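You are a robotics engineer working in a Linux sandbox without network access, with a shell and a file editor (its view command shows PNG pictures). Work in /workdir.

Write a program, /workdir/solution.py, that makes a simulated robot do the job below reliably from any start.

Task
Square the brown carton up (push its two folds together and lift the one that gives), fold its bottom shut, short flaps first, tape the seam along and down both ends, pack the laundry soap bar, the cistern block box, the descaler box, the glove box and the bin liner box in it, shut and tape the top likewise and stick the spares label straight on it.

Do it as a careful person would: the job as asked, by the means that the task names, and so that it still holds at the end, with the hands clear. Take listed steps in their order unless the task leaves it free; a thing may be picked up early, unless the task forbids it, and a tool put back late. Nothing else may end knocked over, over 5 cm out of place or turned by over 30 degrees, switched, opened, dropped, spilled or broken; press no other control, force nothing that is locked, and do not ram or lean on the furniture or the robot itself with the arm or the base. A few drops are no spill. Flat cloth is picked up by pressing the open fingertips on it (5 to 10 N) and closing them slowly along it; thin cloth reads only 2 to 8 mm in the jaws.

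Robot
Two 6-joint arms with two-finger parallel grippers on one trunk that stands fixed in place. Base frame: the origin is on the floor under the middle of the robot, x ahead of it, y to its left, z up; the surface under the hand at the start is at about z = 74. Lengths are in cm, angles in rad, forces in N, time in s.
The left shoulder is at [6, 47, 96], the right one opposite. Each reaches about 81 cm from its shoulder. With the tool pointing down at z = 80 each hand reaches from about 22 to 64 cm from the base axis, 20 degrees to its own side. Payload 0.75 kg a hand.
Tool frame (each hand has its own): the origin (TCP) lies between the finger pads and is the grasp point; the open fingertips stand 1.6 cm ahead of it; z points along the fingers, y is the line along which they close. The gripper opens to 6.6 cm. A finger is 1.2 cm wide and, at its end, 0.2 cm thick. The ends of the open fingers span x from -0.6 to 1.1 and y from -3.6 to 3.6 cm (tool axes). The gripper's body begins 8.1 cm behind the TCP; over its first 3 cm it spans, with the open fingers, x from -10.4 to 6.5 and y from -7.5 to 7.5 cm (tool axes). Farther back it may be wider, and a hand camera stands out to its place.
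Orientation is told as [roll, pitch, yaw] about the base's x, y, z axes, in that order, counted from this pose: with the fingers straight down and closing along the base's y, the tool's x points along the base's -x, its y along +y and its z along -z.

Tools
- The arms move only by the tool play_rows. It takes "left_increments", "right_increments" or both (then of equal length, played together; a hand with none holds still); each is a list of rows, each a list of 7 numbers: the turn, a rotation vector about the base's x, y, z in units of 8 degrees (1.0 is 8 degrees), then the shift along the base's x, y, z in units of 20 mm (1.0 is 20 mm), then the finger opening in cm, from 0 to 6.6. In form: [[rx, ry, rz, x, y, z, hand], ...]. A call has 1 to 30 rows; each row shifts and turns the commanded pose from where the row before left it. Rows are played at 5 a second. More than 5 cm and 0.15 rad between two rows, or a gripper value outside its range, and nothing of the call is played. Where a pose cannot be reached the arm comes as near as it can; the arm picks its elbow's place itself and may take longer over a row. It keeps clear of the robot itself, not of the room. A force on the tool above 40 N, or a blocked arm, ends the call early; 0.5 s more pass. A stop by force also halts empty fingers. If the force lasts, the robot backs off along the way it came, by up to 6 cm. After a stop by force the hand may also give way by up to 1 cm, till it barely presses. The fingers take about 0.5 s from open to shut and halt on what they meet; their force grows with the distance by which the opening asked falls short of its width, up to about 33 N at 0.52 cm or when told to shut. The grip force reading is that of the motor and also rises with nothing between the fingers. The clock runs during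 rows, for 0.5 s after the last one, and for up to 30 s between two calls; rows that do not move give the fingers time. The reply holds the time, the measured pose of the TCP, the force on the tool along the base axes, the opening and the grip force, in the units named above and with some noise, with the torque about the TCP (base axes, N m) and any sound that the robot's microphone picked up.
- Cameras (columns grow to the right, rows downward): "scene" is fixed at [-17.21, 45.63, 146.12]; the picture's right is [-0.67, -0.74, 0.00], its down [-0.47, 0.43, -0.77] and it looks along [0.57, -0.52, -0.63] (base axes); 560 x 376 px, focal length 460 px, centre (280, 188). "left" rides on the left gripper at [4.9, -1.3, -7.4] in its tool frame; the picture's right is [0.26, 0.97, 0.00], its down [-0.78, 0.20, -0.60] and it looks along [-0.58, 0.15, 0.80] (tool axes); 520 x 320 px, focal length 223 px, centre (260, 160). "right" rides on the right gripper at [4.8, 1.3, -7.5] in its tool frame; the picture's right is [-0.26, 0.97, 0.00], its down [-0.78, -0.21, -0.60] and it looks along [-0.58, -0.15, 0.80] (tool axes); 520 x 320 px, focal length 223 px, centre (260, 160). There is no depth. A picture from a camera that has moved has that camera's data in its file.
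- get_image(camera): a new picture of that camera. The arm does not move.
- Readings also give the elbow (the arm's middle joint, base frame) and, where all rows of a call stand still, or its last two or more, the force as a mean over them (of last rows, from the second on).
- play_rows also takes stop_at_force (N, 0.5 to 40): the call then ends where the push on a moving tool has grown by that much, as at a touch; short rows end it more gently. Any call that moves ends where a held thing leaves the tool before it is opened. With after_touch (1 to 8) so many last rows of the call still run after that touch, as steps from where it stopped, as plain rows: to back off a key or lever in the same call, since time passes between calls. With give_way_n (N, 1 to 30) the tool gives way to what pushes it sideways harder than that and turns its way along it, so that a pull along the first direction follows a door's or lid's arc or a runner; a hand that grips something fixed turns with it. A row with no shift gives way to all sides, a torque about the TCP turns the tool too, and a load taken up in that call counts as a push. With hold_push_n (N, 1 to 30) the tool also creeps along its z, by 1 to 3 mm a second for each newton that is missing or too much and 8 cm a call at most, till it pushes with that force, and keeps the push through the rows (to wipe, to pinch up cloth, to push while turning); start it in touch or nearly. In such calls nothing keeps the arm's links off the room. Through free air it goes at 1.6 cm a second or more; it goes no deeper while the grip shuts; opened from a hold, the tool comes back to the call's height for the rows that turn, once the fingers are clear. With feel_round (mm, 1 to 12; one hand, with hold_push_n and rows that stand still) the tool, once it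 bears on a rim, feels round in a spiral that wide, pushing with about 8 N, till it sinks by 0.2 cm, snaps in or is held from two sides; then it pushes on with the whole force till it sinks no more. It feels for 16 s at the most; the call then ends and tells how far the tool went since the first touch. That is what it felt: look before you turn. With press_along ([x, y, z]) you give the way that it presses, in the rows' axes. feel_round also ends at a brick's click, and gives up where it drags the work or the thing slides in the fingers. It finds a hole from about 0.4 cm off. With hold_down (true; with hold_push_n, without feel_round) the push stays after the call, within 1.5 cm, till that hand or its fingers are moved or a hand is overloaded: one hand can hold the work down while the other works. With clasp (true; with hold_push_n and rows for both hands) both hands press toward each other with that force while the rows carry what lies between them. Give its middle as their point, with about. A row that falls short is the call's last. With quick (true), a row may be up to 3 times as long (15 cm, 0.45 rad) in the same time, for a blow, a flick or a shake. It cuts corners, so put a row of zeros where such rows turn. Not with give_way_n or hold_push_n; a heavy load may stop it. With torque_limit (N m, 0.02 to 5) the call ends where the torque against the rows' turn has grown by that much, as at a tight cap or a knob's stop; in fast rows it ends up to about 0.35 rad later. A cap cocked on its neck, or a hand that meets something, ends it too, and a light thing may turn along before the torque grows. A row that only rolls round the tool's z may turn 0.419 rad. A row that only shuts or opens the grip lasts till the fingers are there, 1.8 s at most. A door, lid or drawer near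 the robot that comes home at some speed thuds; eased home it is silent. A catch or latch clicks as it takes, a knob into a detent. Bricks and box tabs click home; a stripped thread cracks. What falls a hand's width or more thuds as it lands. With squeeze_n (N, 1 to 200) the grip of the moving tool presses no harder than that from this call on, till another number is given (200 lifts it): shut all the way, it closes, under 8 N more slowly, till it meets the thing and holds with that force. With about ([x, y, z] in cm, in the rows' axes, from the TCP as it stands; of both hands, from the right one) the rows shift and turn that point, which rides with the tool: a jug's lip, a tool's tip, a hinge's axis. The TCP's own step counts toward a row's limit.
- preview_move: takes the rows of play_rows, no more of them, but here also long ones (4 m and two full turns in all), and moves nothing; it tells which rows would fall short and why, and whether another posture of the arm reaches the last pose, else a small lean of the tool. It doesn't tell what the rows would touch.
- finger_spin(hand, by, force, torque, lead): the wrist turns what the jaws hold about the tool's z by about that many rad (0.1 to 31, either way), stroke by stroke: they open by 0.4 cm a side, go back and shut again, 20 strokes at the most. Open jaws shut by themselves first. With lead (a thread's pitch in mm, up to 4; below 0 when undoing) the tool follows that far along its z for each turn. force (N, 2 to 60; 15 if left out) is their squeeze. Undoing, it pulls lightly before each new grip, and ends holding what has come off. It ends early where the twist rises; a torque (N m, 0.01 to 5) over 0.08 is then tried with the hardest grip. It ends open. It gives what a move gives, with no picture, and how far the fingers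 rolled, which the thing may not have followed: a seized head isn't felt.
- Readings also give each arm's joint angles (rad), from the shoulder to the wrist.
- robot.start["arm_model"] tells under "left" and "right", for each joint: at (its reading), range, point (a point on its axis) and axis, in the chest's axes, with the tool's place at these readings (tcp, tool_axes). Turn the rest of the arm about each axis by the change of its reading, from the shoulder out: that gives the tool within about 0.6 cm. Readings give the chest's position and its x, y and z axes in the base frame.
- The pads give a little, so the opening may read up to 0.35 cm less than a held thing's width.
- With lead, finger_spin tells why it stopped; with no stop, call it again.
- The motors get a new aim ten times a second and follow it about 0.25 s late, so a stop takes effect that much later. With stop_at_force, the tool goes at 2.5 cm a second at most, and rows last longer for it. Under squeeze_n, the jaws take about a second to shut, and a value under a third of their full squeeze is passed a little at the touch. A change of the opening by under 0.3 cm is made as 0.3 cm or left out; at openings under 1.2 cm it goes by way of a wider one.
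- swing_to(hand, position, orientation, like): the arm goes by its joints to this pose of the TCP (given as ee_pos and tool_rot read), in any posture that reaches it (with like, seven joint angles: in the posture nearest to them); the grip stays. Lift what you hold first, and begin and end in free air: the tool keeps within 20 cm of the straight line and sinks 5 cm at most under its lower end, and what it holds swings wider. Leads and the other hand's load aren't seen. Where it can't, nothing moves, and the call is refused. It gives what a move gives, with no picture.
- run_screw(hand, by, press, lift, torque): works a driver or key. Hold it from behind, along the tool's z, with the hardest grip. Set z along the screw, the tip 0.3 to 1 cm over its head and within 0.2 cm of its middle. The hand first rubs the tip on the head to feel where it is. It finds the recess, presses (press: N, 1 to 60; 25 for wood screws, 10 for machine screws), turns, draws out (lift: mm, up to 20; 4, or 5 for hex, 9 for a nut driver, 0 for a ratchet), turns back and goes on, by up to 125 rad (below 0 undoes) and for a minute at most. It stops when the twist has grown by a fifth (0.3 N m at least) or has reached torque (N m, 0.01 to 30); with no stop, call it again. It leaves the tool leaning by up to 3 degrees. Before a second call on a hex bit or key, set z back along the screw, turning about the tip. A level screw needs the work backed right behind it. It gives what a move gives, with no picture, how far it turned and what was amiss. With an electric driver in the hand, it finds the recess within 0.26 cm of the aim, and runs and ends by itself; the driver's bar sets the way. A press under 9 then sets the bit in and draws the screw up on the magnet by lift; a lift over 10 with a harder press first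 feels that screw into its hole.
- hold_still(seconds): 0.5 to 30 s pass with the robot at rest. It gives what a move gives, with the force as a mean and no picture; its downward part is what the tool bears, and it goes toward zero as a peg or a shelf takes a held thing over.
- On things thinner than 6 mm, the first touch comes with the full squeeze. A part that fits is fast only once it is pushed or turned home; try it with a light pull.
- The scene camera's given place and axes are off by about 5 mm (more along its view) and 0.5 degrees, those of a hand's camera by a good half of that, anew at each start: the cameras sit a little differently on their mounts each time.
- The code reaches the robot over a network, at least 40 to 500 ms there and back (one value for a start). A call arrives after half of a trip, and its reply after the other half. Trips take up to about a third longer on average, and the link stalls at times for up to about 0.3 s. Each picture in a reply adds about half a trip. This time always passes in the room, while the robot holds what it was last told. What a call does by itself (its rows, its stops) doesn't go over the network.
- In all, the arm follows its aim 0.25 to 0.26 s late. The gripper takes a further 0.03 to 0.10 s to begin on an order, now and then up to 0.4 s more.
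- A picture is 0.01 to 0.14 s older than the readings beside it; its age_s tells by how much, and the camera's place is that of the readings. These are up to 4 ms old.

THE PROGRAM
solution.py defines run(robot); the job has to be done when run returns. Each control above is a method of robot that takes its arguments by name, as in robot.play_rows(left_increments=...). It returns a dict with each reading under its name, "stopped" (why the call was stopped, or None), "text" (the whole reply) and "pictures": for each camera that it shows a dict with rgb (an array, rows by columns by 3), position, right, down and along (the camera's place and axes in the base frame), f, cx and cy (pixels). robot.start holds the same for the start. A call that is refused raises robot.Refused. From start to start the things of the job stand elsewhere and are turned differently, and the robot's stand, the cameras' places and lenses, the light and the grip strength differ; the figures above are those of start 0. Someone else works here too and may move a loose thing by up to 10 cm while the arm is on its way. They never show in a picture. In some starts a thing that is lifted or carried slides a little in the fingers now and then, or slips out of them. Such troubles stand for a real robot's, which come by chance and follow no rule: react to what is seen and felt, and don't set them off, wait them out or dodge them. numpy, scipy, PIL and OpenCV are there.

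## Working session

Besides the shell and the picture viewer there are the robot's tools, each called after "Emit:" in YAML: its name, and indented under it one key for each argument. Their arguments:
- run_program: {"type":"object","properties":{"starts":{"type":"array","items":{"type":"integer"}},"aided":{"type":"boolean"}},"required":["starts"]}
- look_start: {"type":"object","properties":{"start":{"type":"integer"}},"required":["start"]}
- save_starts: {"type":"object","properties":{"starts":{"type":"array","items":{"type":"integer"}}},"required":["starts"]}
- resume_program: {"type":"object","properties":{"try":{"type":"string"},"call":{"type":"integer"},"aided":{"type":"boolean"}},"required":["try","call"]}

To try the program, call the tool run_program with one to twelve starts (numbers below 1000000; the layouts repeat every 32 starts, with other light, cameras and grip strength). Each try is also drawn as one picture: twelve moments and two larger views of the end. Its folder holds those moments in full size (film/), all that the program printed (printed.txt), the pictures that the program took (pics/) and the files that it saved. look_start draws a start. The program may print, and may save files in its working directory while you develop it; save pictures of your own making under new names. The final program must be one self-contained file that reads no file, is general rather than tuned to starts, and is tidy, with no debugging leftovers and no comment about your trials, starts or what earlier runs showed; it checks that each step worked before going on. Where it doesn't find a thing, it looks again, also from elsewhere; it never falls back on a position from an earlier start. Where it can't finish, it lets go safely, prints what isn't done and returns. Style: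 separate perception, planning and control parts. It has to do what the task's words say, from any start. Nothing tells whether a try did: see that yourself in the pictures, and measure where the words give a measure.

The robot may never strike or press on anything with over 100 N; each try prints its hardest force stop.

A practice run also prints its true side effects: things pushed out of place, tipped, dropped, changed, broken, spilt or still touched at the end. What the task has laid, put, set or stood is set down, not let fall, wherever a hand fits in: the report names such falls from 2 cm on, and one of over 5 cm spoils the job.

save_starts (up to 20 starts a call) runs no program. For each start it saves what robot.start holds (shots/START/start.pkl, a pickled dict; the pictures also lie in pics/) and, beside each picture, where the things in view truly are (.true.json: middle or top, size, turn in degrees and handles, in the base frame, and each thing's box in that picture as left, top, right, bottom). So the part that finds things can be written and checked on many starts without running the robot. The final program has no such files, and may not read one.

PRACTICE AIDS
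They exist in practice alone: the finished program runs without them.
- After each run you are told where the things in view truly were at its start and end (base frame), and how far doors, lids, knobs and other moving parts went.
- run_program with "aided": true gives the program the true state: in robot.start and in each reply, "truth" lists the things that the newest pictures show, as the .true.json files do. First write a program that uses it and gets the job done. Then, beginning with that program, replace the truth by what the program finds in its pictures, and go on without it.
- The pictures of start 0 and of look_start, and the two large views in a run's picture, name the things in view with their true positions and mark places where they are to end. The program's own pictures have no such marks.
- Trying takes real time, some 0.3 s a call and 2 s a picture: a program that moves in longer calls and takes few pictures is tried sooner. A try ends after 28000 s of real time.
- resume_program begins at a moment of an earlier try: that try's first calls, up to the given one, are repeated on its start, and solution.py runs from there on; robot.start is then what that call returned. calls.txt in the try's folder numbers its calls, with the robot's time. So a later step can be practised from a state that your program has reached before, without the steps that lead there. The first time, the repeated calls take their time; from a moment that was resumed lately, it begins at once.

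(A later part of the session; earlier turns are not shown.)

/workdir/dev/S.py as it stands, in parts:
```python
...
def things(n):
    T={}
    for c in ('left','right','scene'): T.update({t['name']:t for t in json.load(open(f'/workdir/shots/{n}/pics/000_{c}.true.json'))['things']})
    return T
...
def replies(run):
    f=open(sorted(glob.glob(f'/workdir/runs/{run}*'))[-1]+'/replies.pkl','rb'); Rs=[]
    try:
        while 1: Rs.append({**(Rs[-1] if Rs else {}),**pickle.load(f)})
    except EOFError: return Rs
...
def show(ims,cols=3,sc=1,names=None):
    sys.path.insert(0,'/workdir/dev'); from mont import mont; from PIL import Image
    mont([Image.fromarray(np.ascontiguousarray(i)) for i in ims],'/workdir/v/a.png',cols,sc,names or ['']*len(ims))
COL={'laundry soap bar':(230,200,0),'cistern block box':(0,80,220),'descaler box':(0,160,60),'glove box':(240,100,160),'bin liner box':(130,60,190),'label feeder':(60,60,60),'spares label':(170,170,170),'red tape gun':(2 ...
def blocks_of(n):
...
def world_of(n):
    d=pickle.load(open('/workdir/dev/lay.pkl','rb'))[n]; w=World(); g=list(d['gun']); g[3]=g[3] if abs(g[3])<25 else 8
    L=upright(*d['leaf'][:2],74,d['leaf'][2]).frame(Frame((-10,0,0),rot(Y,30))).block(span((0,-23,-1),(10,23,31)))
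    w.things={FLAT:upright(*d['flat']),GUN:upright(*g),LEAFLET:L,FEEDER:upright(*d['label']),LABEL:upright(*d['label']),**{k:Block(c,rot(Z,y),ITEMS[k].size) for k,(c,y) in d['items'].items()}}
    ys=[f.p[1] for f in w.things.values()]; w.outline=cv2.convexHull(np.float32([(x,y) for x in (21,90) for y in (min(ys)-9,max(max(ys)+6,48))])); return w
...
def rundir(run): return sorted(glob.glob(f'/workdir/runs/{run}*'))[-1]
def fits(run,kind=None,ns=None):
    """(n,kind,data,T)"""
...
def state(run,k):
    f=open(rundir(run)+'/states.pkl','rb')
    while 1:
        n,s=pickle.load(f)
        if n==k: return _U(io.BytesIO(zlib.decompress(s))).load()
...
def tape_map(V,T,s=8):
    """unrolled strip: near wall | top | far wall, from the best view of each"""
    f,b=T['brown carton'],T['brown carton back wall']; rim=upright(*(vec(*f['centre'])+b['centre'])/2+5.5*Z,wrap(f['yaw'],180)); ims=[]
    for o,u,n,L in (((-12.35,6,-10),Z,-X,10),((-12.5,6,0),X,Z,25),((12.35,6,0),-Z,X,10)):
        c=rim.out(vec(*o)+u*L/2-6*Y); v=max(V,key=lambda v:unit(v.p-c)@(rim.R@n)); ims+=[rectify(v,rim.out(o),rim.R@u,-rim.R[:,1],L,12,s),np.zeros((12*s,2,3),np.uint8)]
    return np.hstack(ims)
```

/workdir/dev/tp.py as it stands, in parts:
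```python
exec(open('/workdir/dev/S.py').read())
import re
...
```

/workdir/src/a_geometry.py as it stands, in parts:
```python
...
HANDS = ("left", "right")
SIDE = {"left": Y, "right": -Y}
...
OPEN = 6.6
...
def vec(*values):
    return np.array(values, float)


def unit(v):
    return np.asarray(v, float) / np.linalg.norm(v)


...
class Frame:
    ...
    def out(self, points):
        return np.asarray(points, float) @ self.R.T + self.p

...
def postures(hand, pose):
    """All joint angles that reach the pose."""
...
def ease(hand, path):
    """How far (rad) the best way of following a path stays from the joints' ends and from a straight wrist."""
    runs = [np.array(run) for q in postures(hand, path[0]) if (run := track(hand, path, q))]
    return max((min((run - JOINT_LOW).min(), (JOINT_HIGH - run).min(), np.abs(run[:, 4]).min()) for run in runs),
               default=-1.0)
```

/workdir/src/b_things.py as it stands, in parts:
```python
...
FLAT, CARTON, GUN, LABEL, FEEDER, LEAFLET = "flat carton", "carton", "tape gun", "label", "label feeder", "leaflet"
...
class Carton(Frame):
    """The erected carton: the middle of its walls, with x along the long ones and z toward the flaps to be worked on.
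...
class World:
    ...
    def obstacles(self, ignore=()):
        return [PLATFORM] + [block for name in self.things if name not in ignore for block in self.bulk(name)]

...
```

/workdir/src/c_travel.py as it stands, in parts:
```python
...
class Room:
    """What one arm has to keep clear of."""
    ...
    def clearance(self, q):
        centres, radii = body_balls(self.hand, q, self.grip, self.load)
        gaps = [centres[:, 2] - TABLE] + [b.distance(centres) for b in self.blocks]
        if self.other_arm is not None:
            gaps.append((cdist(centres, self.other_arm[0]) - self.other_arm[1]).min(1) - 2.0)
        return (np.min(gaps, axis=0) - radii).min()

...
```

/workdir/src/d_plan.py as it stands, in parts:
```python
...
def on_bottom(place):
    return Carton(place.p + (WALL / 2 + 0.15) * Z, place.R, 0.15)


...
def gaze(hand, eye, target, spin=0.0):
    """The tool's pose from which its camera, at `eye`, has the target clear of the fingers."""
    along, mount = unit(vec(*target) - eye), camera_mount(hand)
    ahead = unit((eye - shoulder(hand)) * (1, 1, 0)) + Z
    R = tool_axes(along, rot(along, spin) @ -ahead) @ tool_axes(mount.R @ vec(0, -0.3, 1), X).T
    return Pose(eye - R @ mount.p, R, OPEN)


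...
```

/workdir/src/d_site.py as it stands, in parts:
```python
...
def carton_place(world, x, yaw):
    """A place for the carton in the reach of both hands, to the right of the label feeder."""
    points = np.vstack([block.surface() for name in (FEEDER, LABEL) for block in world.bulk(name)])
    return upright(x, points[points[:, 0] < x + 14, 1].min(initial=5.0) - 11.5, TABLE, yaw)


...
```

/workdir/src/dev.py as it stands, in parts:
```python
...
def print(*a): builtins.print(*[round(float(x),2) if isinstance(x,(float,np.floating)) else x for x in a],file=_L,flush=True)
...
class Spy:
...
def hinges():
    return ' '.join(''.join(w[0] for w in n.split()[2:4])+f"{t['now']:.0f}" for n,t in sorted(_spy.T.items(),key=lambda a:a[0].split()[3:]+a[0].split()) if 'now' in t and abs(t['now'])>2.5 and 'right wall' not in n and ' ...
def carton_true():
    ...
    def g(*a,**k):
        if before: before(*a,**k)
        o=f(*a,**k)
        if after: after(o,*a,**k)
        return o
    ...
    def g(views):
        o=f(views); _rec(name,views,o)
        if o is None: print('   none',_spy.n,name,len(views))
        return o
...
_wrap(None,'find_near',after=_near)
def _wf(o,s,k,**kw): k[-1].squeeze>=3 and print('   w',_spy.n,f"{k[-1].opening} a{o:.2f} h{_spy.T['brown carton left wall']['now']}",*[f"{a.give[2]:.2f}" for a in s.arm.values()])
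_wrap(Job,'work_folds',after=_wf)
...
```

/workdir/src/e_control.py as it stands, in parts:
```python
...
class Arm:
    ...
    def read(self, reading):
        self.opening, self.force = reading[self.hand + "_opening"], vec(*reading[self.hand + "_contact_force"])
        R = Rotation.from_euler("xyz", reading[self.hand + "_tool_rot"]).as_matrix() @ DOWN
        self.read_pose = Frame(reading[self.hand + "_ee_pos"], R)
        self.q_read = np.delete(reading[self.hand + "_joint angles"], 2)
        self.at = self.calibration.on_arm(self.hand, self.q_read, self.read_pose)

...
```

```bash
cd /workdir && dev/s 123
```

```text
== 123_start38 664 1886.1
52/S1 f 58 flat ca (44.0 -11.8 -89) e(0.4 -0.8 1)
 f 75 flat ca (44.0 -11.8 -89) e(0.4 -0.8 1)
153/S5 h 214 (([-0.2,  0. , -0.1]), 1)
 h 217 (([-0.3,  0. , -0.2]), -3)
234/S6 h 241 (([0. , 0. , 0.1]), -2)
357/S10 none? area 391 19.75
391/S11 none? area 422 19.5
503/S15 h 556 (([-0. ,  0. ,  0.1]), -4)
 h 559 (([-0. ,  0. ,  0.2]), -4)
576/S16 h 583 (([0.4, 0. , 0.3]), -7)
610/S18 ! 626 ['left hand out of reach, approached as far as the arm can: row 15 (row 15: joint 6 at its end (1 is at the shoulder); short by 0.3 cm and 0.052 rad)']
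 h 635 (([-0.3,  0. , -0.2]), -2)
645/S19 DONE
== 123_start39 694 1939.7
52/S1 f 58 flat ca (34.8 -13.1 -102) e(0.2 -0.4 0)
 f 86 flat ca (34.8 -13.2 -102) e(0.2 -0.4 0)
 f 100 flat ca (38.6 -15.8 -104) e(0.1 -0.4 1)
174/S5 h 227 (([-0.1,  0. ,  0.4]), -8)
 h 230 (([-0.1,  0. ,  0.5]), -7)
248/S6 h 255 (([-0. ,  0. ,  0.3]), -4)
338/S9 ! 359 ["stopped in row 7 (left hand): changed by as much as was asked"]
540/S15 h 593 (([-0.1,  0. ,  0.3]), 2)
 h 596 (([-0.1,  0. ,  0.2]), 2)
 h 601 (([0.3, 0. , 0.5]), 1)
618/S16 h 625 (([0.5, 0. , 0.6]), -3)
644/S18 g 656 label e(0.3 -0.3 -1) -> e(0.4 -0.5 -5)
 h 665 (([-0.1,  0. , -0.4]), -3)
675/S19 DONE
== 123_start49 271 680.3
52/S1 f 58 flat ca (39.0 -12.3 -91) e(-0.0 -0.4 1)
 f 86 flat ca (39.0 -12.3 -91) e(-0.0 -0.3 1)
 f 100 flat ca (38.1 -12.9 -91) e(0.0 -0.3 1)
 f 117 flat ca (38.1 -12.9 -91) e(0.0 -0.3 1)
190/S5 ! 213 ['stopped in row 15 (right hand): passed its limit at 40 N']
 Trying again: a move ended early (stopped in row 15 (right hand): passed its limit at 40 N).
 Trying again: the carton's flap is not between the fingers.
 Trying again: the carton's flap is not between the fingers.
 268 shut_and_tape bottom 78
 268 carry
 EXC Setback("the carton's flap is not between the fingers") [('shut_and_tape', 2001), ('shift_carton', 1977), ('carry', 1962), ('pinch', 1957)]
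== 123_start51 701 1795.2
53/S1 f 59 flat ca (43.6 -21.4 -89) e(-0.0 -0.4 1)
 f 87 flat ca (43.6 -21.5 -89) e(-0.0 -0.5 1)
196/S5 h 249 (([-0.2,  0. ,  0.1]), 4)
 h 252 (([-0.3,  0. ,  0.1]), 4)
270/S6 h 277 (([-0.1,  0. ,  0.3]), 1)
328/S8 g 351 laundry e(0.2 0.2 -3) -> e(0.4 0.2 -4)
394/S10 g 417 descale e(-0.0 -0.4 -0) -> e(0.0 -0.8 -0)
429/S11 none? area 460 18.75
542/S15 h 595 (([-0.2,  0. , -0.2]), -1)
 h 598 (([-0.1,  0. , -0. ]), 3)
 h 603 (([0.1, 0. , 0.2]), -3)
620/S16 h 627 (([0.5, 0. , 0.4]), -5)
647/S18 g 659 label e(-0.2 -0.2 -0) -> e(-0.6 -0.5 -3)
 h 672 (([-0.5,  0. ,  0.2]), -2)
682/S19 DONE
== 123_start58 727 1829.8
53/S1 f 59 flat ca (35.8 -20.6 -91) e(0.2 -0.2 0)
 f 87 flat ca (35.8 -20.6 -91) e(0.2 -0.2 0)
194/S5 h 247 (([-0.1,  0. ,  0. ]), -4)
 h 250 (([0.6, 0. , 0.1]), -6)
267/S6 h 275 (([1., 0., 0.]), -1)
360/S9 none? area 404 18.25
439/S11 none? area 471 16.75
551/S15 h 604 (([-0.2,  0. , -0.1]), -1)
 h 607 (([-0.2,  0. , -0. ]), -2)
623/S16 ! 627 ['heard: thud', 'stopped in row 24 (right hand): the held thing left the tool']
 Trying again: the tape gun has slipped out of the fingers.
653/S17 f 658 tape gu (21.8 -65.4 -36) e(-0.2 4.1 -38)
 g 660 tape gu e(-0.2 4.1 -38) -> None
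673/S18 g 685 label e(0.6 0.2 -1) -> e(0.7 0.0 -3)
 h 698 (([-0.4,  0. , -0.6]), -1)
708/S19 DONE
== 123_start63 130 296.5
53/S1 f 59 flat ca (45.3 -22.1 -70) e(0.7 -0.3 1)
 f 89 flat ca (45.2 -22.1 -70) e(0.6 -0.3 1)
 c 125 3 none [ 44.5 -21.1  74.7]
 c 130 6 none [ 44.5 -21.1  74.7]
 EXC Failure('the carton does not stand as it should') [('square_up', 1932), ('watch', 1767)]
```

```bash
cd /workdir && tail -12 runs/123_start63/log.txt | cut -c1-200; grep -h "   w " runs/123_start*/log.txt | awk '{printf "%s %s %s %s %s | ",$3,$4,$5,$6,$7; if($3==22)print ""}'; echo; sed -n '/STEP 2/,$p' runs/123_start49/log.txt | cut -c1-170; grep -h "   r " runs/123_start*/log.txt | awk '{printf "%s%s ",$4,($5 ~ /snap/ ? "s":""); if($3==-18)print ""}'
```

```text
   f 59 flat ca (45.3 -22.1 -70) e(0.7 -0.3 1)
59 park bin lin
70 park laundry
   f 89 flat ca (45.2 -22.1 -70) e(0.6 -0.3 1)
   w 108 2 a41.01 h2.0 0.09 -0.42
   w 110 2 a41.07 h2.0 -0.11 -0.00
   w 112 2 a41.05 h2.0 0.12 -0.00
   w 114 2 a41.06 h2.0 -0.03 0.02
   w 115 22 a40.31 h22.8 -0.16 0.15
   c 125 3 none [ 44.5 -21.1  74.7] 
   c 130 6 none [ 44.5 -21.1  74.7] 
EXC Failure('the carton does not stand as it should') [('run', 2328), ('attempt', 2178), ('g', 2267), ('square_up', 1932), ('watch', 1767)]
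2 a41.03 h2.0 -0.00 0.18 | 2 a41.02 h2.0 -0.07 0.02 | 22 a40.35 h21.2 -0.14 -0.28 | 
2 a40.99 h2.0 -0.03 -0.03 | 22 a40.24 h21.9 -0.12 -0.08 | 
2 a41.03 h2.0 0.03 0.04 | 22 a40.32 h22.0 -0.13 -0.02 | 
2 a41.00 h2.0 -0.04 -0.16 | 2 a40.99 h2.0 -0.03 0.05 | 22 a40.23 h22.6 -0.06 0.13 | 
2 a41.08 h2.0 -0.09 -0.01 | 22 a40.32 h22.3 -0.09 -0.03 | 
2 a41.01 h2.0 0.09 -0.42 | 2 a41.07 h2.0 -0.11 -0.00 | 2 a41.05 h2.0 0.12 -0.00 | 2 a41.06 h2.0 -0.03 0.02 | 22 a40.31 h22.8 -0.16 0.15 | 

141 STEP 2
141 stand_up
141 carry
   c 158 5 (35.1 -6.4 -0) sh-4 [0 0 1 1] e[-0.2  0.1 -0.2] y-180.0 lw86
158 STEP 3
158 fold_short_flap bottom -1 140
   c 174 5 (34.3 -6.6 -1) sh-2 [65  0  2  2] e[-0.3  0.2 -0.2] y179.0 rb81 lw88
174 STEP 4
174 fold_short_flap bottom 1 140
   c 190 5 (34.1 -6.4 -2) sh-2 [65 65  1  3] e[-0.4  0.2 -0.2] y178.0 lb81 rb80 lw88
190 STEP 5
190 shut_and_tape bottom 78
190 shut_long_flaps
   c 208 3 (34.2 -5.3 -1) sh-4 [90 90  3 89] e[-0.3  0.2 -0.2] y179.0 fb90 lb90 rb90 ft3 lw88
  ! 213 ['stopped in row 15 (right hand): the force on the tool passed its limit at 40 N (the readings are from after the stop); the commanded pose is now the measured on
Trying again: a move ended early (stopped in row 15 (right hand): the force on the tool passed its limit at 40 N (the readings are from after the stop); the commanded pos
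   c 232 5 (34.9 -4.2 1) sh-1 [90 90 27 49] e[-0.3  0.2 -0.2] y-178.0 bb27 fb53 lb88 rb87 lw88
232 shut_and_tape bottom 78
232 carry
Trying again: the carton's flap is not between the fingers.
   c 250 5 (34.9 -4.0 2) sh-1 [90 90 26 49] e[-0.4  0.2 -0.2] y-178.0 bb27 fb53 lb88 rb87 lw89
250 shut_and_tape bottom 78
250 carry
Trying again: the carton's flap is not between the fingers.
   c 268 5 (34.9 -4.0 2) sh-1 [90 90 27 49] e[-0.3  0.1 -0.2] y-178.0 bb27 fb53 lb88 rb87 lw89
268 shut_and_tape bottom 78
268 carry
EXC Setback("the carton's flap is not between the fingers") [('run', 2328), ('attempt', 2184), ('g', 2267), ('shut_and_tape', 2001), ('shift_carton', 1977), ('g', 2267), 
0 3 4 5 0 2 -1s 
0 2 4 6 0 2s -1s 
0 2 3 5 0 2 -1s 
0 1 0 0s 3 4 6 0 1 -1s 
0 3 4 5 0 2 -1s 
0 1 0 0 2 4 5 1 2 -1s 
0 2 5 5 0 1 -1s 
0 2 4 5 0 1 -1s 
```

View /workdir/runs/123_start49/film.png

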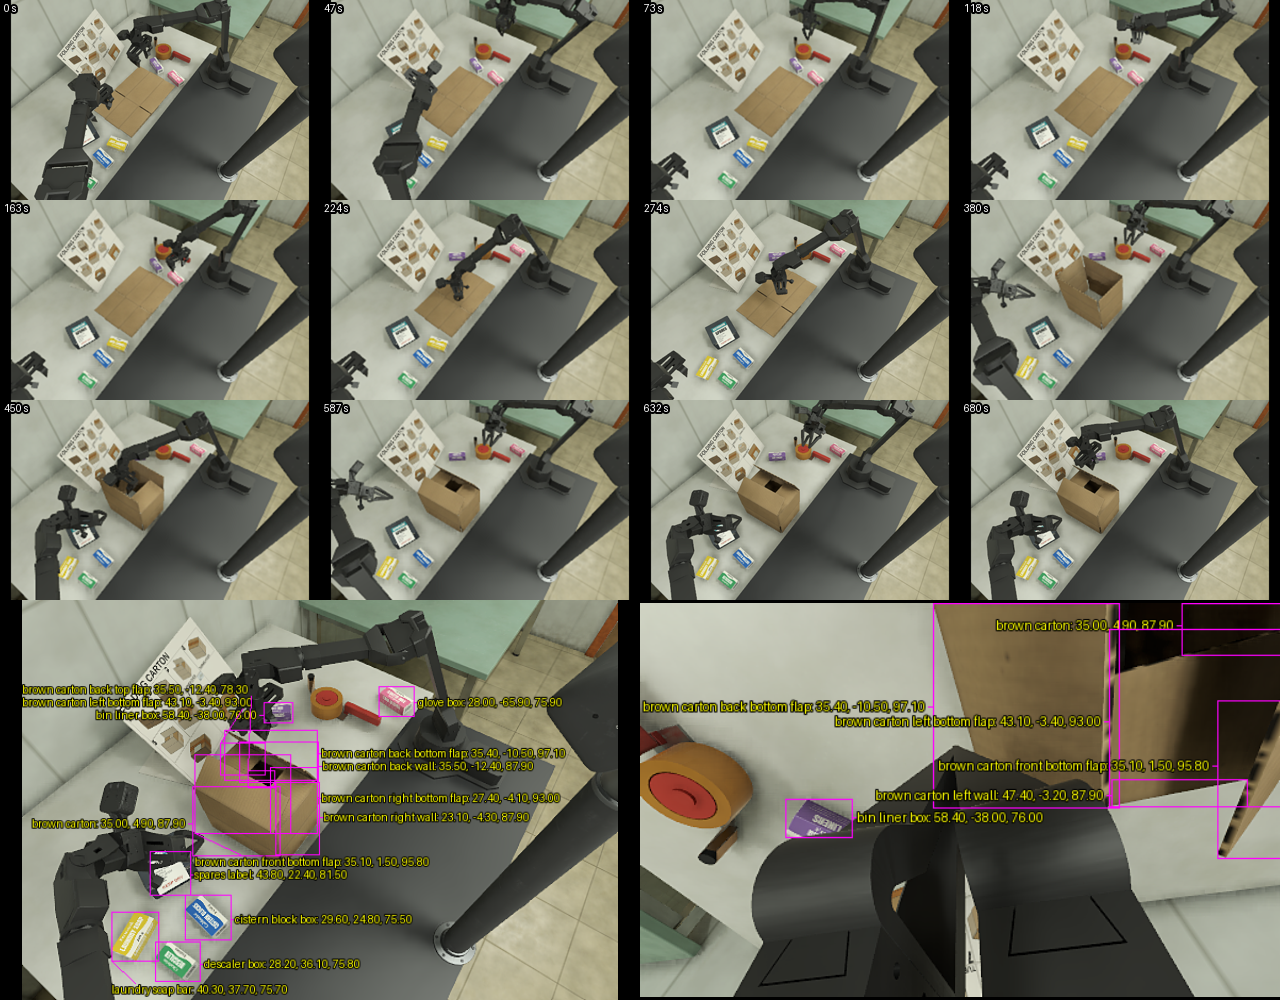

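```bash
cd /workdir && cat > /tmp/q.py <<'E'
exec(open('/workdir/dev/S.py').read())
run=sys.argv[1]; R=replies(run); off=int(open(rundir(run)+'/log.txt').readline().split()[0])
for n in range(int(sys.argv[2]),int(sys.argv[3])+1):
    r=R[n-off]; T={t['name'][13:]:t for t in r.get('truth') or []}
    print(n,*[f"{h[0]}{vec(*r[h+'_ee_pos']).round(1)} F{vec(*r[h+'_contact_force']).round().astype(int)} o{r[h+'_opening']:.1f}" for h in HANDS],*[''.join(w[0] for w in k.split()[:2])+f"{t['now']:.0f}" for k,t in T.items() if 'now' in t and abs(t['now'])>1.5 and k not in('right wall','back wall')],*[f"{k[:1]}{T[k]['centre']}" for k in ('','back wall') if k in T][:1])
E
cp /tmp/q.py dev/q.py; python3 dev/q.py 123_start49 207 214; python3 dev/q.py 123_start51 214 222;  python3 dev/q.py 123_start63 115 120; grep -n " 22 a" runs/123_start{51,58,38}/log.txt
```

```text
207 l[26.1 -3.7 97.1] F[ 1 -2  7] o6.5 r[ 29.9 -30.6 107.7] F[6 0 2] o6.6 rb90 fb90 lb90 ft3 [43.8, 22.4, 81.5]
208 l[26.1 -3.7 97.1] F[ 1 -2  7] o6.5 r[ 29.9 -30.6 107.7] F[6 0 2] o6.6 rb90 fb90 lb90 ft3 [43.8, 22.4, 81.5]
209 l[26.1 -3.7 97. ] F[ 2 -3  6] o6.5 r[ 52.6 -39.  105.3] F[-5 -2  0] o2.0 rb90 fb90 lb90 ft3 [43.8, 22.4, 81.5]
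210 l[26.1 -3.7 97. ] F[ 2 -2  7] o6.5 r[ 55.6 -29.3 110.9] F[-6 -2  0] o2.0 rb90 fb90 lb90 ft3 [43.8, 22.4, 81.5]
211 l[26.1 -3.7 97. ] F[ 2 -2  6] o6.5 r[ 40.7 -13.  108. ] F[-3 -1  1] o2.0 rb90 fb90 lb90 ft3 [43.8, 22.4, 81.5]
212 l[26.1 -3.6 97. ] F[1 0 7] o6.5 r[ 40.7  -8.6 103.1] F[-5 -4  9] o1.9 rb90 bb30 fb90 lb90 ft3 [43.8, 22.4, 81.5]
213 l[26.9 -3.2 96.9] F[-2  3  2] o6.3 r[ 42.2  -3.8 102.8] F[-4 -5  6] o6.5 rb90 fb90 lb90 bb52 ft7 bt-4 [43.8, 22.4, 81.5]
214 l[26.8 -3.3 96.9] F[ 4 -4  6] o6.5 r[ 42.2  -3.8 102.8] F[ 2 -1  4] o6.2 rb90 fb90 lb90 bb50 ft6 bt-4 [43.8, 22.4, 81.5]
214 l[29.  -5.1 97.4] F[ 1  0 10] o6.4 r[ 29.8 -31.6 107.2] F[6 0 2] o6.6 rb90 fb90 ft2 [54.6, 13.0, 77.7]
215 l[29.  -5.1 97.4] F[0 0 9] o6.4 r[ 53.8 -39.8 106.6] F[-6 -2 -1] o2.1 rb90 fb90 ft2 [54.6, 13.0, 77.7]
216 l[29.  -5.1 97.4] F[ 2 -1  8] o6.4 r[ 56.7 -31.2 111.8] F[-7 -2 -1] o2.1 rb90 fb90 ft2 [54.6, 13.0, 77.7]
217 l[29.  -5.1 97.4] F[0 0 9] o6.4 r[ 40.8 -13.4 107.4] F[-4 -2  0] o2.1 rb90 fb90 ft2 [54.6, 13.0, 77.7]
218 l[29.  -5.1 97.4] F[ 1 -1 10] o6.4 r[ 40.4  -9.  102.8] F[-6 -4  7] o1.9 rb90 fb90 bb28 ft2 [54.6, 13.0, 77.7]
219 l[29.  -5.1 97.4] F[0 0 9] o6.4 r[40.5 -3.7 97.1] F[ 1 -1  9] o6.5 rb90 fb90 bb89 ft2 [54.6, 13.0, 77.7]
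220 l[29.  -5.1 97.4] F[0 1 9] o6.4 r[40.5 -3.7 97. ] F[ 1 -1  9] o6.5 rb90 fb90 bb89 ft2 [54.6, 13.0, 77.7]
221 l[29.  -5.1 97.4] F[ 1 -2  9] o6.4 r[40.7 -8.3 96.8] F[-1  2  7] o6.5 rb90 bb90 fb90 ft2 [54.6, 13.0, 77.7]
222 l[28.9 -8.8 97.4] F[ 1 -2 11] o6.4 r[40.5 -8.2 96.8] F[-1  1  8] o6.5 rb90 bb90 fb89 ft4 [54.6, 13.0, 77.7]
115 l[38.6 -4.7 76.6] F[ 4 -2 -2] o6.6 r[ 50.3 -37.8  83.4] F[ 11 -10  -1] o6.6 lw23 [53.1, 8.9, 77.7]
116 l[36.9 -7.3 84.4] F[ 6 -8 -6] o1.9 r[ 45.4 -40.5  89.4] F[ 8 -2 -3] o1.9 lw5 [53.1, 8.9, 77.7]
117 l[ 35.8 -15.2  93.3] F[-5  9  4] o1.6 r[ 37.4 -32.3  94.4] F[ 7 -2 -2] o1.7 lw5 [53.1, 8.9, 77.7]
118 l[ 35.8 -15.3  93.3] F[-5 10  3] o1.6 r[ 37.4 -32.3  94.4] F[ 7 -2 -2] o1.7 lw5 [53.1, 8.9, 77.7]
119 l[37.2 -9.9 75.5] F[-7  9  7] o0.0 r[ 37.8 -38.   93. ] F[ 1  0 -5] o0.0 lw2 [53.1, 8.9, 77.7]
120 l[37.1 -5.3 85.5] F[ 6 -8 -4] o0.0 r[ 37.8 -42.2 109.6] F[ 1  0 -4] o0.0 lw2 [53.1, 8.9, 77.7]
runs/123_start51/log.txt:11:   w 106 22 a40.23 h22.6 -0.06 0.13
runs/123_start58/log.txt:10:   w 104 22 a40.32 h22.3 -0.09 -0.03
runs/123_start38/log.txt:10:   w 93 22 a40.35 h21.2 -0.14 -0.28
```

```bash
cd /workdir && cat > /tmp/lf.py <<'E'
exec(open('/workdir/dev/S.py').read())
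for d in sorted(sum((glob.glob(f'runs/{a}*') for a in sys.argv[1:]),[])):
    R=replies(d[5:]); L=open(d+'/log.txt').readlines(); off=int(L[0].split()[0])
    for l in L:
        if 'shut_long_flaps' in l and 'EXC' not in l:
            n0=int(l.split()[0]); out=[]
            for h,f in (('left','front'),('right','back')):
                ns=[n for n in range(n0,min(n0+28,len(R)+off)) if 1.7<R[n-off][h+'_opening']<2.3]
                if not ns: continue
                r=R[ns[-1]-off]; a=max([t['now'] for t in r['truth'] if f in t['name'] and 'flap' in t['name']] or [-1])
                out.append(f"{h[0]} {a:.0f} z{r[h+'_ee_pos'][2]:.1f} F{vec(*r[h+'_contact_force']).round().astype(int)}")
            print(d[5:],n0,*out)
E
python3 /tmp/lf.py 121 123 113
```

```text
113_start38 154 l 55 z99.7 F[-3  7  4] r 27 z103.5 F[-5 -4  9]
113_start44 163 l 56 z99.9 F[-4  5  4] r 27 z103.6 F[-6 -4  8]
113_start63 185 l 55 z99.0 F[-4  5  5] r 29 z102.7 F[-6 -3  7]
121_start44 505 l 54 z91.6 F[-5  7  5] r 31 z94.8 F[-6 -4  8]
123_start38 153 l 56 z99.6 F[-3  6  2] r 28 z103.4 F[-5 -5  8]
123_start38 503 l 55 z91.3 F[-4  5  8] r 29 z94.8 F[-6 -4  9]
123_start39 174 l 56 z100.5 F[-4  5  5] r 29 z103.7 F[-6 -4  8]
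123_start39 540 l 55 z92.3 F[-3  3  6] r 30 z95.1 F[-6 -3  9]
123_start49 190 l 53 z100.6 F[-4  6  4] r 30 z103.1 F[-5 -4  9]
123_start51 196 l 56 z100.1 F[-3  5  5] r 28 z102.8 F[-6 -4  7]
123_start51 542 l 54 z91.9 F[-5  6  7] r 30 z94.3 F[-7 -4  9]
123_start58 194 l 55 z100.2 F[-4  7  4] r 30 z101.8 F[-7 -4  6]
123_start58 551 l 54 z92.0 F[-5  6  5] r 29 z93.5 F[-7 -4  9]
```

```bash
cd /workdir && ls runs/123_start63/film; sed -n 108,121p runs/123_start63/calls.txt; python3 - <<'E'
exec(open('/workdir/dev/S.py').read())
R=replies('123_start63')
for n in range(113,121):
    r=R[n]; T={t['name'][13:]:t for t in r['truth']}
    print(n,r.get('heard'),[(k,T[k]['centre'],T[k].get('tilt')) for k in ('','back wall','right wall') if k in T])
E
grep -n " w " runs/113_start63/log.txt
```

```text
00_0s.png
01_18s.png
02_39s.png
03_60s.png
04_79s.png
05_102s.png
06_141s.png
07_166s.png
08_204s.png
09_234s.png
10_281s.png
11_297s.png
108 247.2 s play_rows
109 248.8 s play_rows
110 250.4 s play_rows
111 251.9 s play_rows
112 253.5 s play_rows
113 255.1 s play_rows
114 256.6 s play_rows
115 259.8 s play_rows
116 265.6 s play_rows
117 271.4 s play_rows
118 274.9 s hold_still
119 280.9 s play_rows
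120 286.5 s play_rows
121 288.6 s play_rows
113 None [('', [53.1, 8.9, 77.7], 0), ('back wall', [47.4, -30.0, 75.2], None)]
114 None [('', [53.1, 8.9, 77.7], 0), ('back wall', [47.4, -30.0, 75.2], None)]
115 None [('', [53.1, 8.9, 77.7], 0), ('back wall', [47.0, -29.2, 81.1], None)]
116 None [('', [53.1, 8.9, 77.7], 0), ('back wall', [47.7, -30.5, 76.1], None)]
117 None [('', [53.1, 8.9, 77.7], 0), ('back wall', [47.7, -30.5, 76.1], None)]
118 None [('', [53.1, 8.9, 77.7], 0), ('back wall', [47.7, -30.5, 76.1], None)]
119 None [('', [53.1, 8.9, 77.7], 0), ('back wall', [47.7, -30.5, 75.2], None)]
120 None [('', [53.1, 8.9, 77.7], 0), ('back wall', [47.0, -28.5, 75.2], None)]
9:   w 105 2 a40.98 h2.0 -0.02 -0.38
10:   w 107 2 a40.94 h2.0 0.14 0.01
11:   w 109 2 a41.00 h2.0 -0.05 0.01
12:   w 110 22 a40.21 h22.5 -0.08 0.03
```

```bash
cd /workdir && python3 - <<'E'
exec(open('/workdir/dev/S.py').read())
R=replies('123_start58'); last=None
for n in range(622,675):
    r=R[n]; T={t['name']:t for t in r['truth']}; g=T.get('red tape gun')
    s=g and (g['centre'],g['yaw'],g['tilt'],g['handles'])
    if s!=last or n in(627,628): print(n,vec(*r['right_ee_pos']).round(1),r['right_opening'],s)
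    last=s
print(g)
E
sed -n '/STEP 16/,/STEP 18/p' runs/123_start58/log.txt | cut -c1-150; ls runs/123_start58/pics/*.png | tail -32 | xargs -n1 basename | tr '\n' ' '
```

```text
622 [  7.4  -4.4 104.7] 2.36 ([12.5, -5.9, 104.0], -5.0, 91, [[4.0, -5.2, 108.2]])
624 [ 44.  -24.2 112.1] 2.24 ([45.1, -25.2, 108.8], 79.0, 102, [[43.2, -26.5, 118.0]])
625 [ 51.1 -33.2 105.8] 2.2 ([50.5, -35.0, 101.9], 150.0, 85, [[51.0, -34.2, 111.4]])
626 [ 51.8 -44.  103.3] 2.2 ([49.6, -45.6, 99.1], 163.0, 76, [[52.1, -44.6, 108.2]])
627 [ 31.  -61.2 114.3] 0.0 ([24.0, -67.6, 76.9], 2.0, 0, [[14.7, -69.7, 76.9]])
628 [ 31.  -61.2 114.3] 0.0 ([24.0, -67.6, 76.9], 2.0, 0, [[14.7, -69.7, 76.9]])
636 [ 46.3 -30.8 105.1] 6.6 None
654 [ 34.3 -65.3  91.2] 6.6 ([24.0, -67.6, 76.9], 2.0, 0, [[14.7, -69.7, 76.9]])
670 [ 18.9 -69.2  77.3] 2.16 ([24.0, -67.6, 76.9], 2.0, 0, [[14.7, -69.6, 76.9]])
671 [ 22.7 -73.9  77.4] 2.16 ([25.6, -69.6, 76.9], 38.0, 0, [[19.4, -76.8, 76.9]])
{'name': 'red tape gun', 'centre': [25.6, -69.6, 76.9], 'size': [30.7, 12.5, 5.8], 'yaw': 38.0, 'tilt': 0, 'foot_top_z': [74.0, 79.8], 'handles': [[19.4, -76.8, 76.9]]}
623 STEP 16
623 lay_gun
  ! 627 ['heard: thud', 'stopped in row 24 (right hand): the held thing left the tool; the commanded pose is now the measured one']
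Trying again: the tape gun has slipped out of the fingers.
   c 644 5 (40.2 -6.3 -1) sh1 [ 90  90  91 104] e[ 0.1  0.3 -0. ] y-2.0 bb90 fb90 lb90 rb90 bt90 ft90 lt90 rt90 lw88
   c 653 5 (40.1 -6.3 -1) sh1 [ 90  90  91 110] e[ 0.   0.3 -0. ] y-2.0 bb90 fb90 lb90 rb90 bt90 ft90 lt90 rt90 lw88
653 STEP 17
   f 658 tape gu (21.8 -65.4 -36) e(-0.2 4.1 -38)
658 turn_gun 37.88
   g 660 tape gu e(-0.2 4.1 -38) -> None
673 STEP 18
689_left.png 690_scene.png 692_right.png 694_right.png 696_left.png 698_left.png 699_scene.png 701_right.png 703_right.png 704_scene.png 706_right.png 708_right.png 710_right.png 711_scene.png 713_right.png 715_right.png 722_left.png 724_left.png 725_scene.png 729_left.png 731_left.png 742_right.png 744_right.png 745_scene.png 758_right.png 760_right.png 764_left.png 766_left.png 767_scene.png 770_right.png 772_right.png 774_scene.png 
```

```bash
cd /workdir && export OMP_NUM_THREADS=1 && cat > dev/tm.py <<'E'
exec(open('/workdir/dev/S.py').read())
ims=[];names=[]
for d in sorted(sum((glob.glob(f'runs/{a}*') for a in sys.argv[1:]),[])):
    L=open(d+'/log.txt').readlines(); st={int(l.split()[2]):int(l.split()[0]) for l in L if ' STEP ' in l}
    for a in (6,16):
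        if a+1 not in st: continue
        F=[f for f in fits(d[5:],'carton',range(st[a]+1,st[a+1]+1))]
        if not F: continue
        n,k,D,T=F[-1]; rips=' '.join(l.split()[3] for l in L if l.startswith('   r ') and st.get(a-1,0)<int(l.split()[1])<=st[a])
        ims.append(tape_map(D[0],T,8)); names.append(f'{d[14:]} S{a} {rips}')
show(ims,3,1,names)
E
python3 dev/tm.py 121 123; grep -h "   r " runs/123_start{51,58}/log.txt | awk '$3!=-18 && $3!=14.8' | cut -c4-80
```

```text
r 254 13.5 3  [13.5 -0.1 -0.2] [13.3  0.9 -0.6]
r 256 1 4  [ 0.9 -0.9  1.8] [0.5 0.3 1.4]
r 259 -10.4 5  [-10.4  -1.2   1.9] [-10.8  -0.2   1.4]
r 262 -14.3 0  [-14.1  -1.2   0. ] [-14.2  -0.9  -0.6]
r 263 -13.5 2  [-13.5  -1.3  -3.8] [-13.8  -0.9  -4.5]
r 600 13.5 1  [13.5 -0.  -0.4] [13.5  1.5 -0.7]
r 601 16 0  [16.1 -0.2  3.5] [16.   1.   3.2]
r 605 13.5 2  [13.7 -1.3 -0.4] [13.5 -0.8 -0.6]
r 607 1 4  [0.6 1.  1.7] [0.2 1.1 1.5]
r 610 -10.4 5  [-10.2   0.9   1.7] [-10.5   1.1   1.5]
r 613 -14.3 1  [-14.2   1.   -0. ] [-14.2   0.6  -0.5]
r 614 -13.5 2  [-13.4   0.6  -4. ] [-14.2   0.3  -5.3]
r 252 13.5 2  [13.6 -0.2  0. ] [13.5  0.2 -0.6]
r 254 1 5  [0.3 2.  1.7] [-0.6  0.6  1.5]
r 257 -10.4 5  [-10.8   2.    1.9] [-11.1   0.6   1.4]
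r 260 -14.3 0  [-14.2   2.1   0. ] [-14.2  -0.3  -0.7]
r 261 -13.5 1  [-13.3   2.   -3.9] [-14.3  -0.4  -6.4]
r 609 13.5 2  [13.4 -0.4 -0.7] [13.4  0.6 -1.3]
r 611 1 4  [0.2 0.7 1.2] [-1.5  0.5  1.5]
r 614 -10.4 5  [-10.3   0.8   1.6] [-10.5   0.6   1.4]
r 616 -14.3 0  [-14.4   1.   -0.6] [-14.4   0.3  -1. ]
r 617 -13.5 1  [-13.2   0.4  -3.9] [-14.8  -1.1  -6.1]
```

View /workdir/v/a.png

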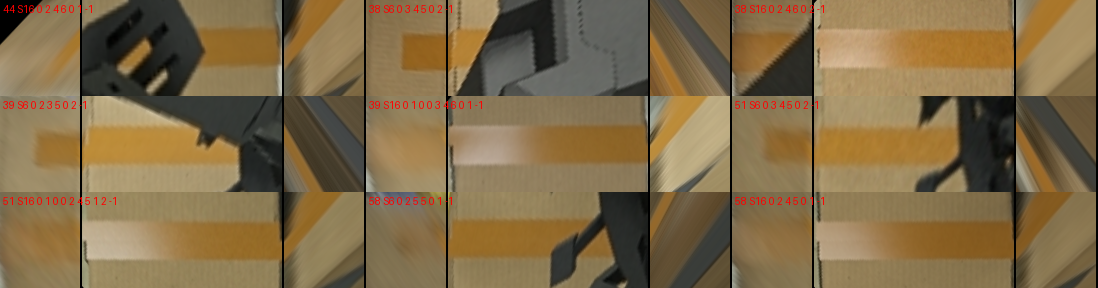

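```bash
cd /workdir && cat > /tmp/t.py <<'E'
exec(open('/workdir/dev/S.py').read())
W=[]
for n in (6,12,19,26,31,7,17,3):
    w=world_of(n); p=carton_place(w,40.7,-3); w.things={k:v for k,v in w.things.items() if k in (GUN,LEAFLET,FEEDER)}; w.things[CARTON]=Carton(on_bottom(p).p,p.R,.15,[90]*4); W.append(w)
for hand,end in (('right',1),('left',-1),('right',-1),('left',1)):
    out=[]
    for x,y,z,spin in product((17,19,21,24),(6,12,17,22),(4,9,14),range(-120,121,40)):
        ok=0
        for w in W:
            rim=w.things[CARTON].rim; P=gaze(hand,rim.out((end*x,y*SIDE[hand][1],z)),rim.out((end*12.3,0,-5)),spin)
            g=ease(hand,[P])>.05 and any(Room(hand,w.obstacles(),None,OPEN,None).clearance(q)>2 for q in postures(hand,P))
            if not g: break
            ok+=1
        out.append((ok,round(float(unit((x-12.3,y,z+5))[0]),2),x,y,z,spin))
    print(hand,end,sorted(out)[-5:])
E
python3 /tmp/t.py
```

```text
right 1 [(8, 0.37, 21, 17, 9, -120), (8, 0.37, 21, 17, 9, -80), (8, 0.37, 24, 22, 14, -120), (8, 0.42, 24, 17, 14, -120), (8, 0.43, 21, 12, 9, -120)]
left -1 [(8, 0.61, 24, 6, 9, -80), (8, 0.61, 24, 6, 9, -40), (8, 0.61, 24, 6, 9, 0), (8, 0.61, 24, 6, 9, 40), (8, 0.62, 24, 12, 4, 0)]
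right -1 [(8, 0.61, 24, 6, 9, -40), (8, 0.61, 24, 6, 9, 0), (8, 0.61, 24, 6, 9, 40), (8, 0.61, 24, 6, 9, 80), (8, 0.62, 24, 12, 4, 0)]
left 1 [(8, 0.19, 17, 22, 4, 80), (8, 0.21, 17, 17, 9, 120), (8, 0.22, 19, 22, 14, 120), (8, 0.25, 19, 22, 9, 120), (8, 0.32, 21, 22, 9, 120)]
```

```bash
cd /workdir && cat > /tmp/t.py <<'E'
exec(open('/workdir/dev/S.py').read())
for d in sorted(glob.glob('runs/123*')+glob.glob('runs/113*')):
    R=replies(d[5:]); n0=[int(l.split()[1]) for l in open(d+'/log.txt') if l.startswith('   w') and l.split()[2]=='22'][0]
    J,_=state(d[5:],[int(l.split()[0]) for l in open(d+'/log.txt') if 'STEP 1\n' in l][0]); o=[]
    for n in range(n0,n0+5):
        for a in J.arm.values(): a.read(R[n])
        h=[t['now'] for t in R[n]['truth'] if t['name']=='brown carton left wall']
        o.append(f"{np.linalg.norm(J.arm['left'].lowest_tip-J.arm['right'].lowest_tip):.1f}/{h[0] if h else -1:.0f}")
    print(d[5:],*o)
E
python3 /tmp/t.py
```

```text
113_start38 40.3/21 34.4/67 17.3/135 17.3/135 31.5/86
113_start44 40.3/21 34.1/69 17.3/135 17.3/135 31.2/85
113_start63 40.2/22 34.2/68 17.2/135 17.2/135 31.5/84
123_start38 40.4/21 34.1/68 17.4/135 17.4/135 31.4/92
123_start39 40.2/22 34.4/67 17.4/135 17.4/135 31.3/93
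123_start49 40.3/22 34.5/67 17.3/135 17.3/135 31.5/86
123_start51 40.2/23 34.2/68 17.3/135 17.3/135 31.3/82
123_start58 40.3/22 34.6/66 17.3/135 17.3/135 31.5/86
123_start63 40.3/23 33.4/5 15.0/5 15.0/5 31.1/2
```

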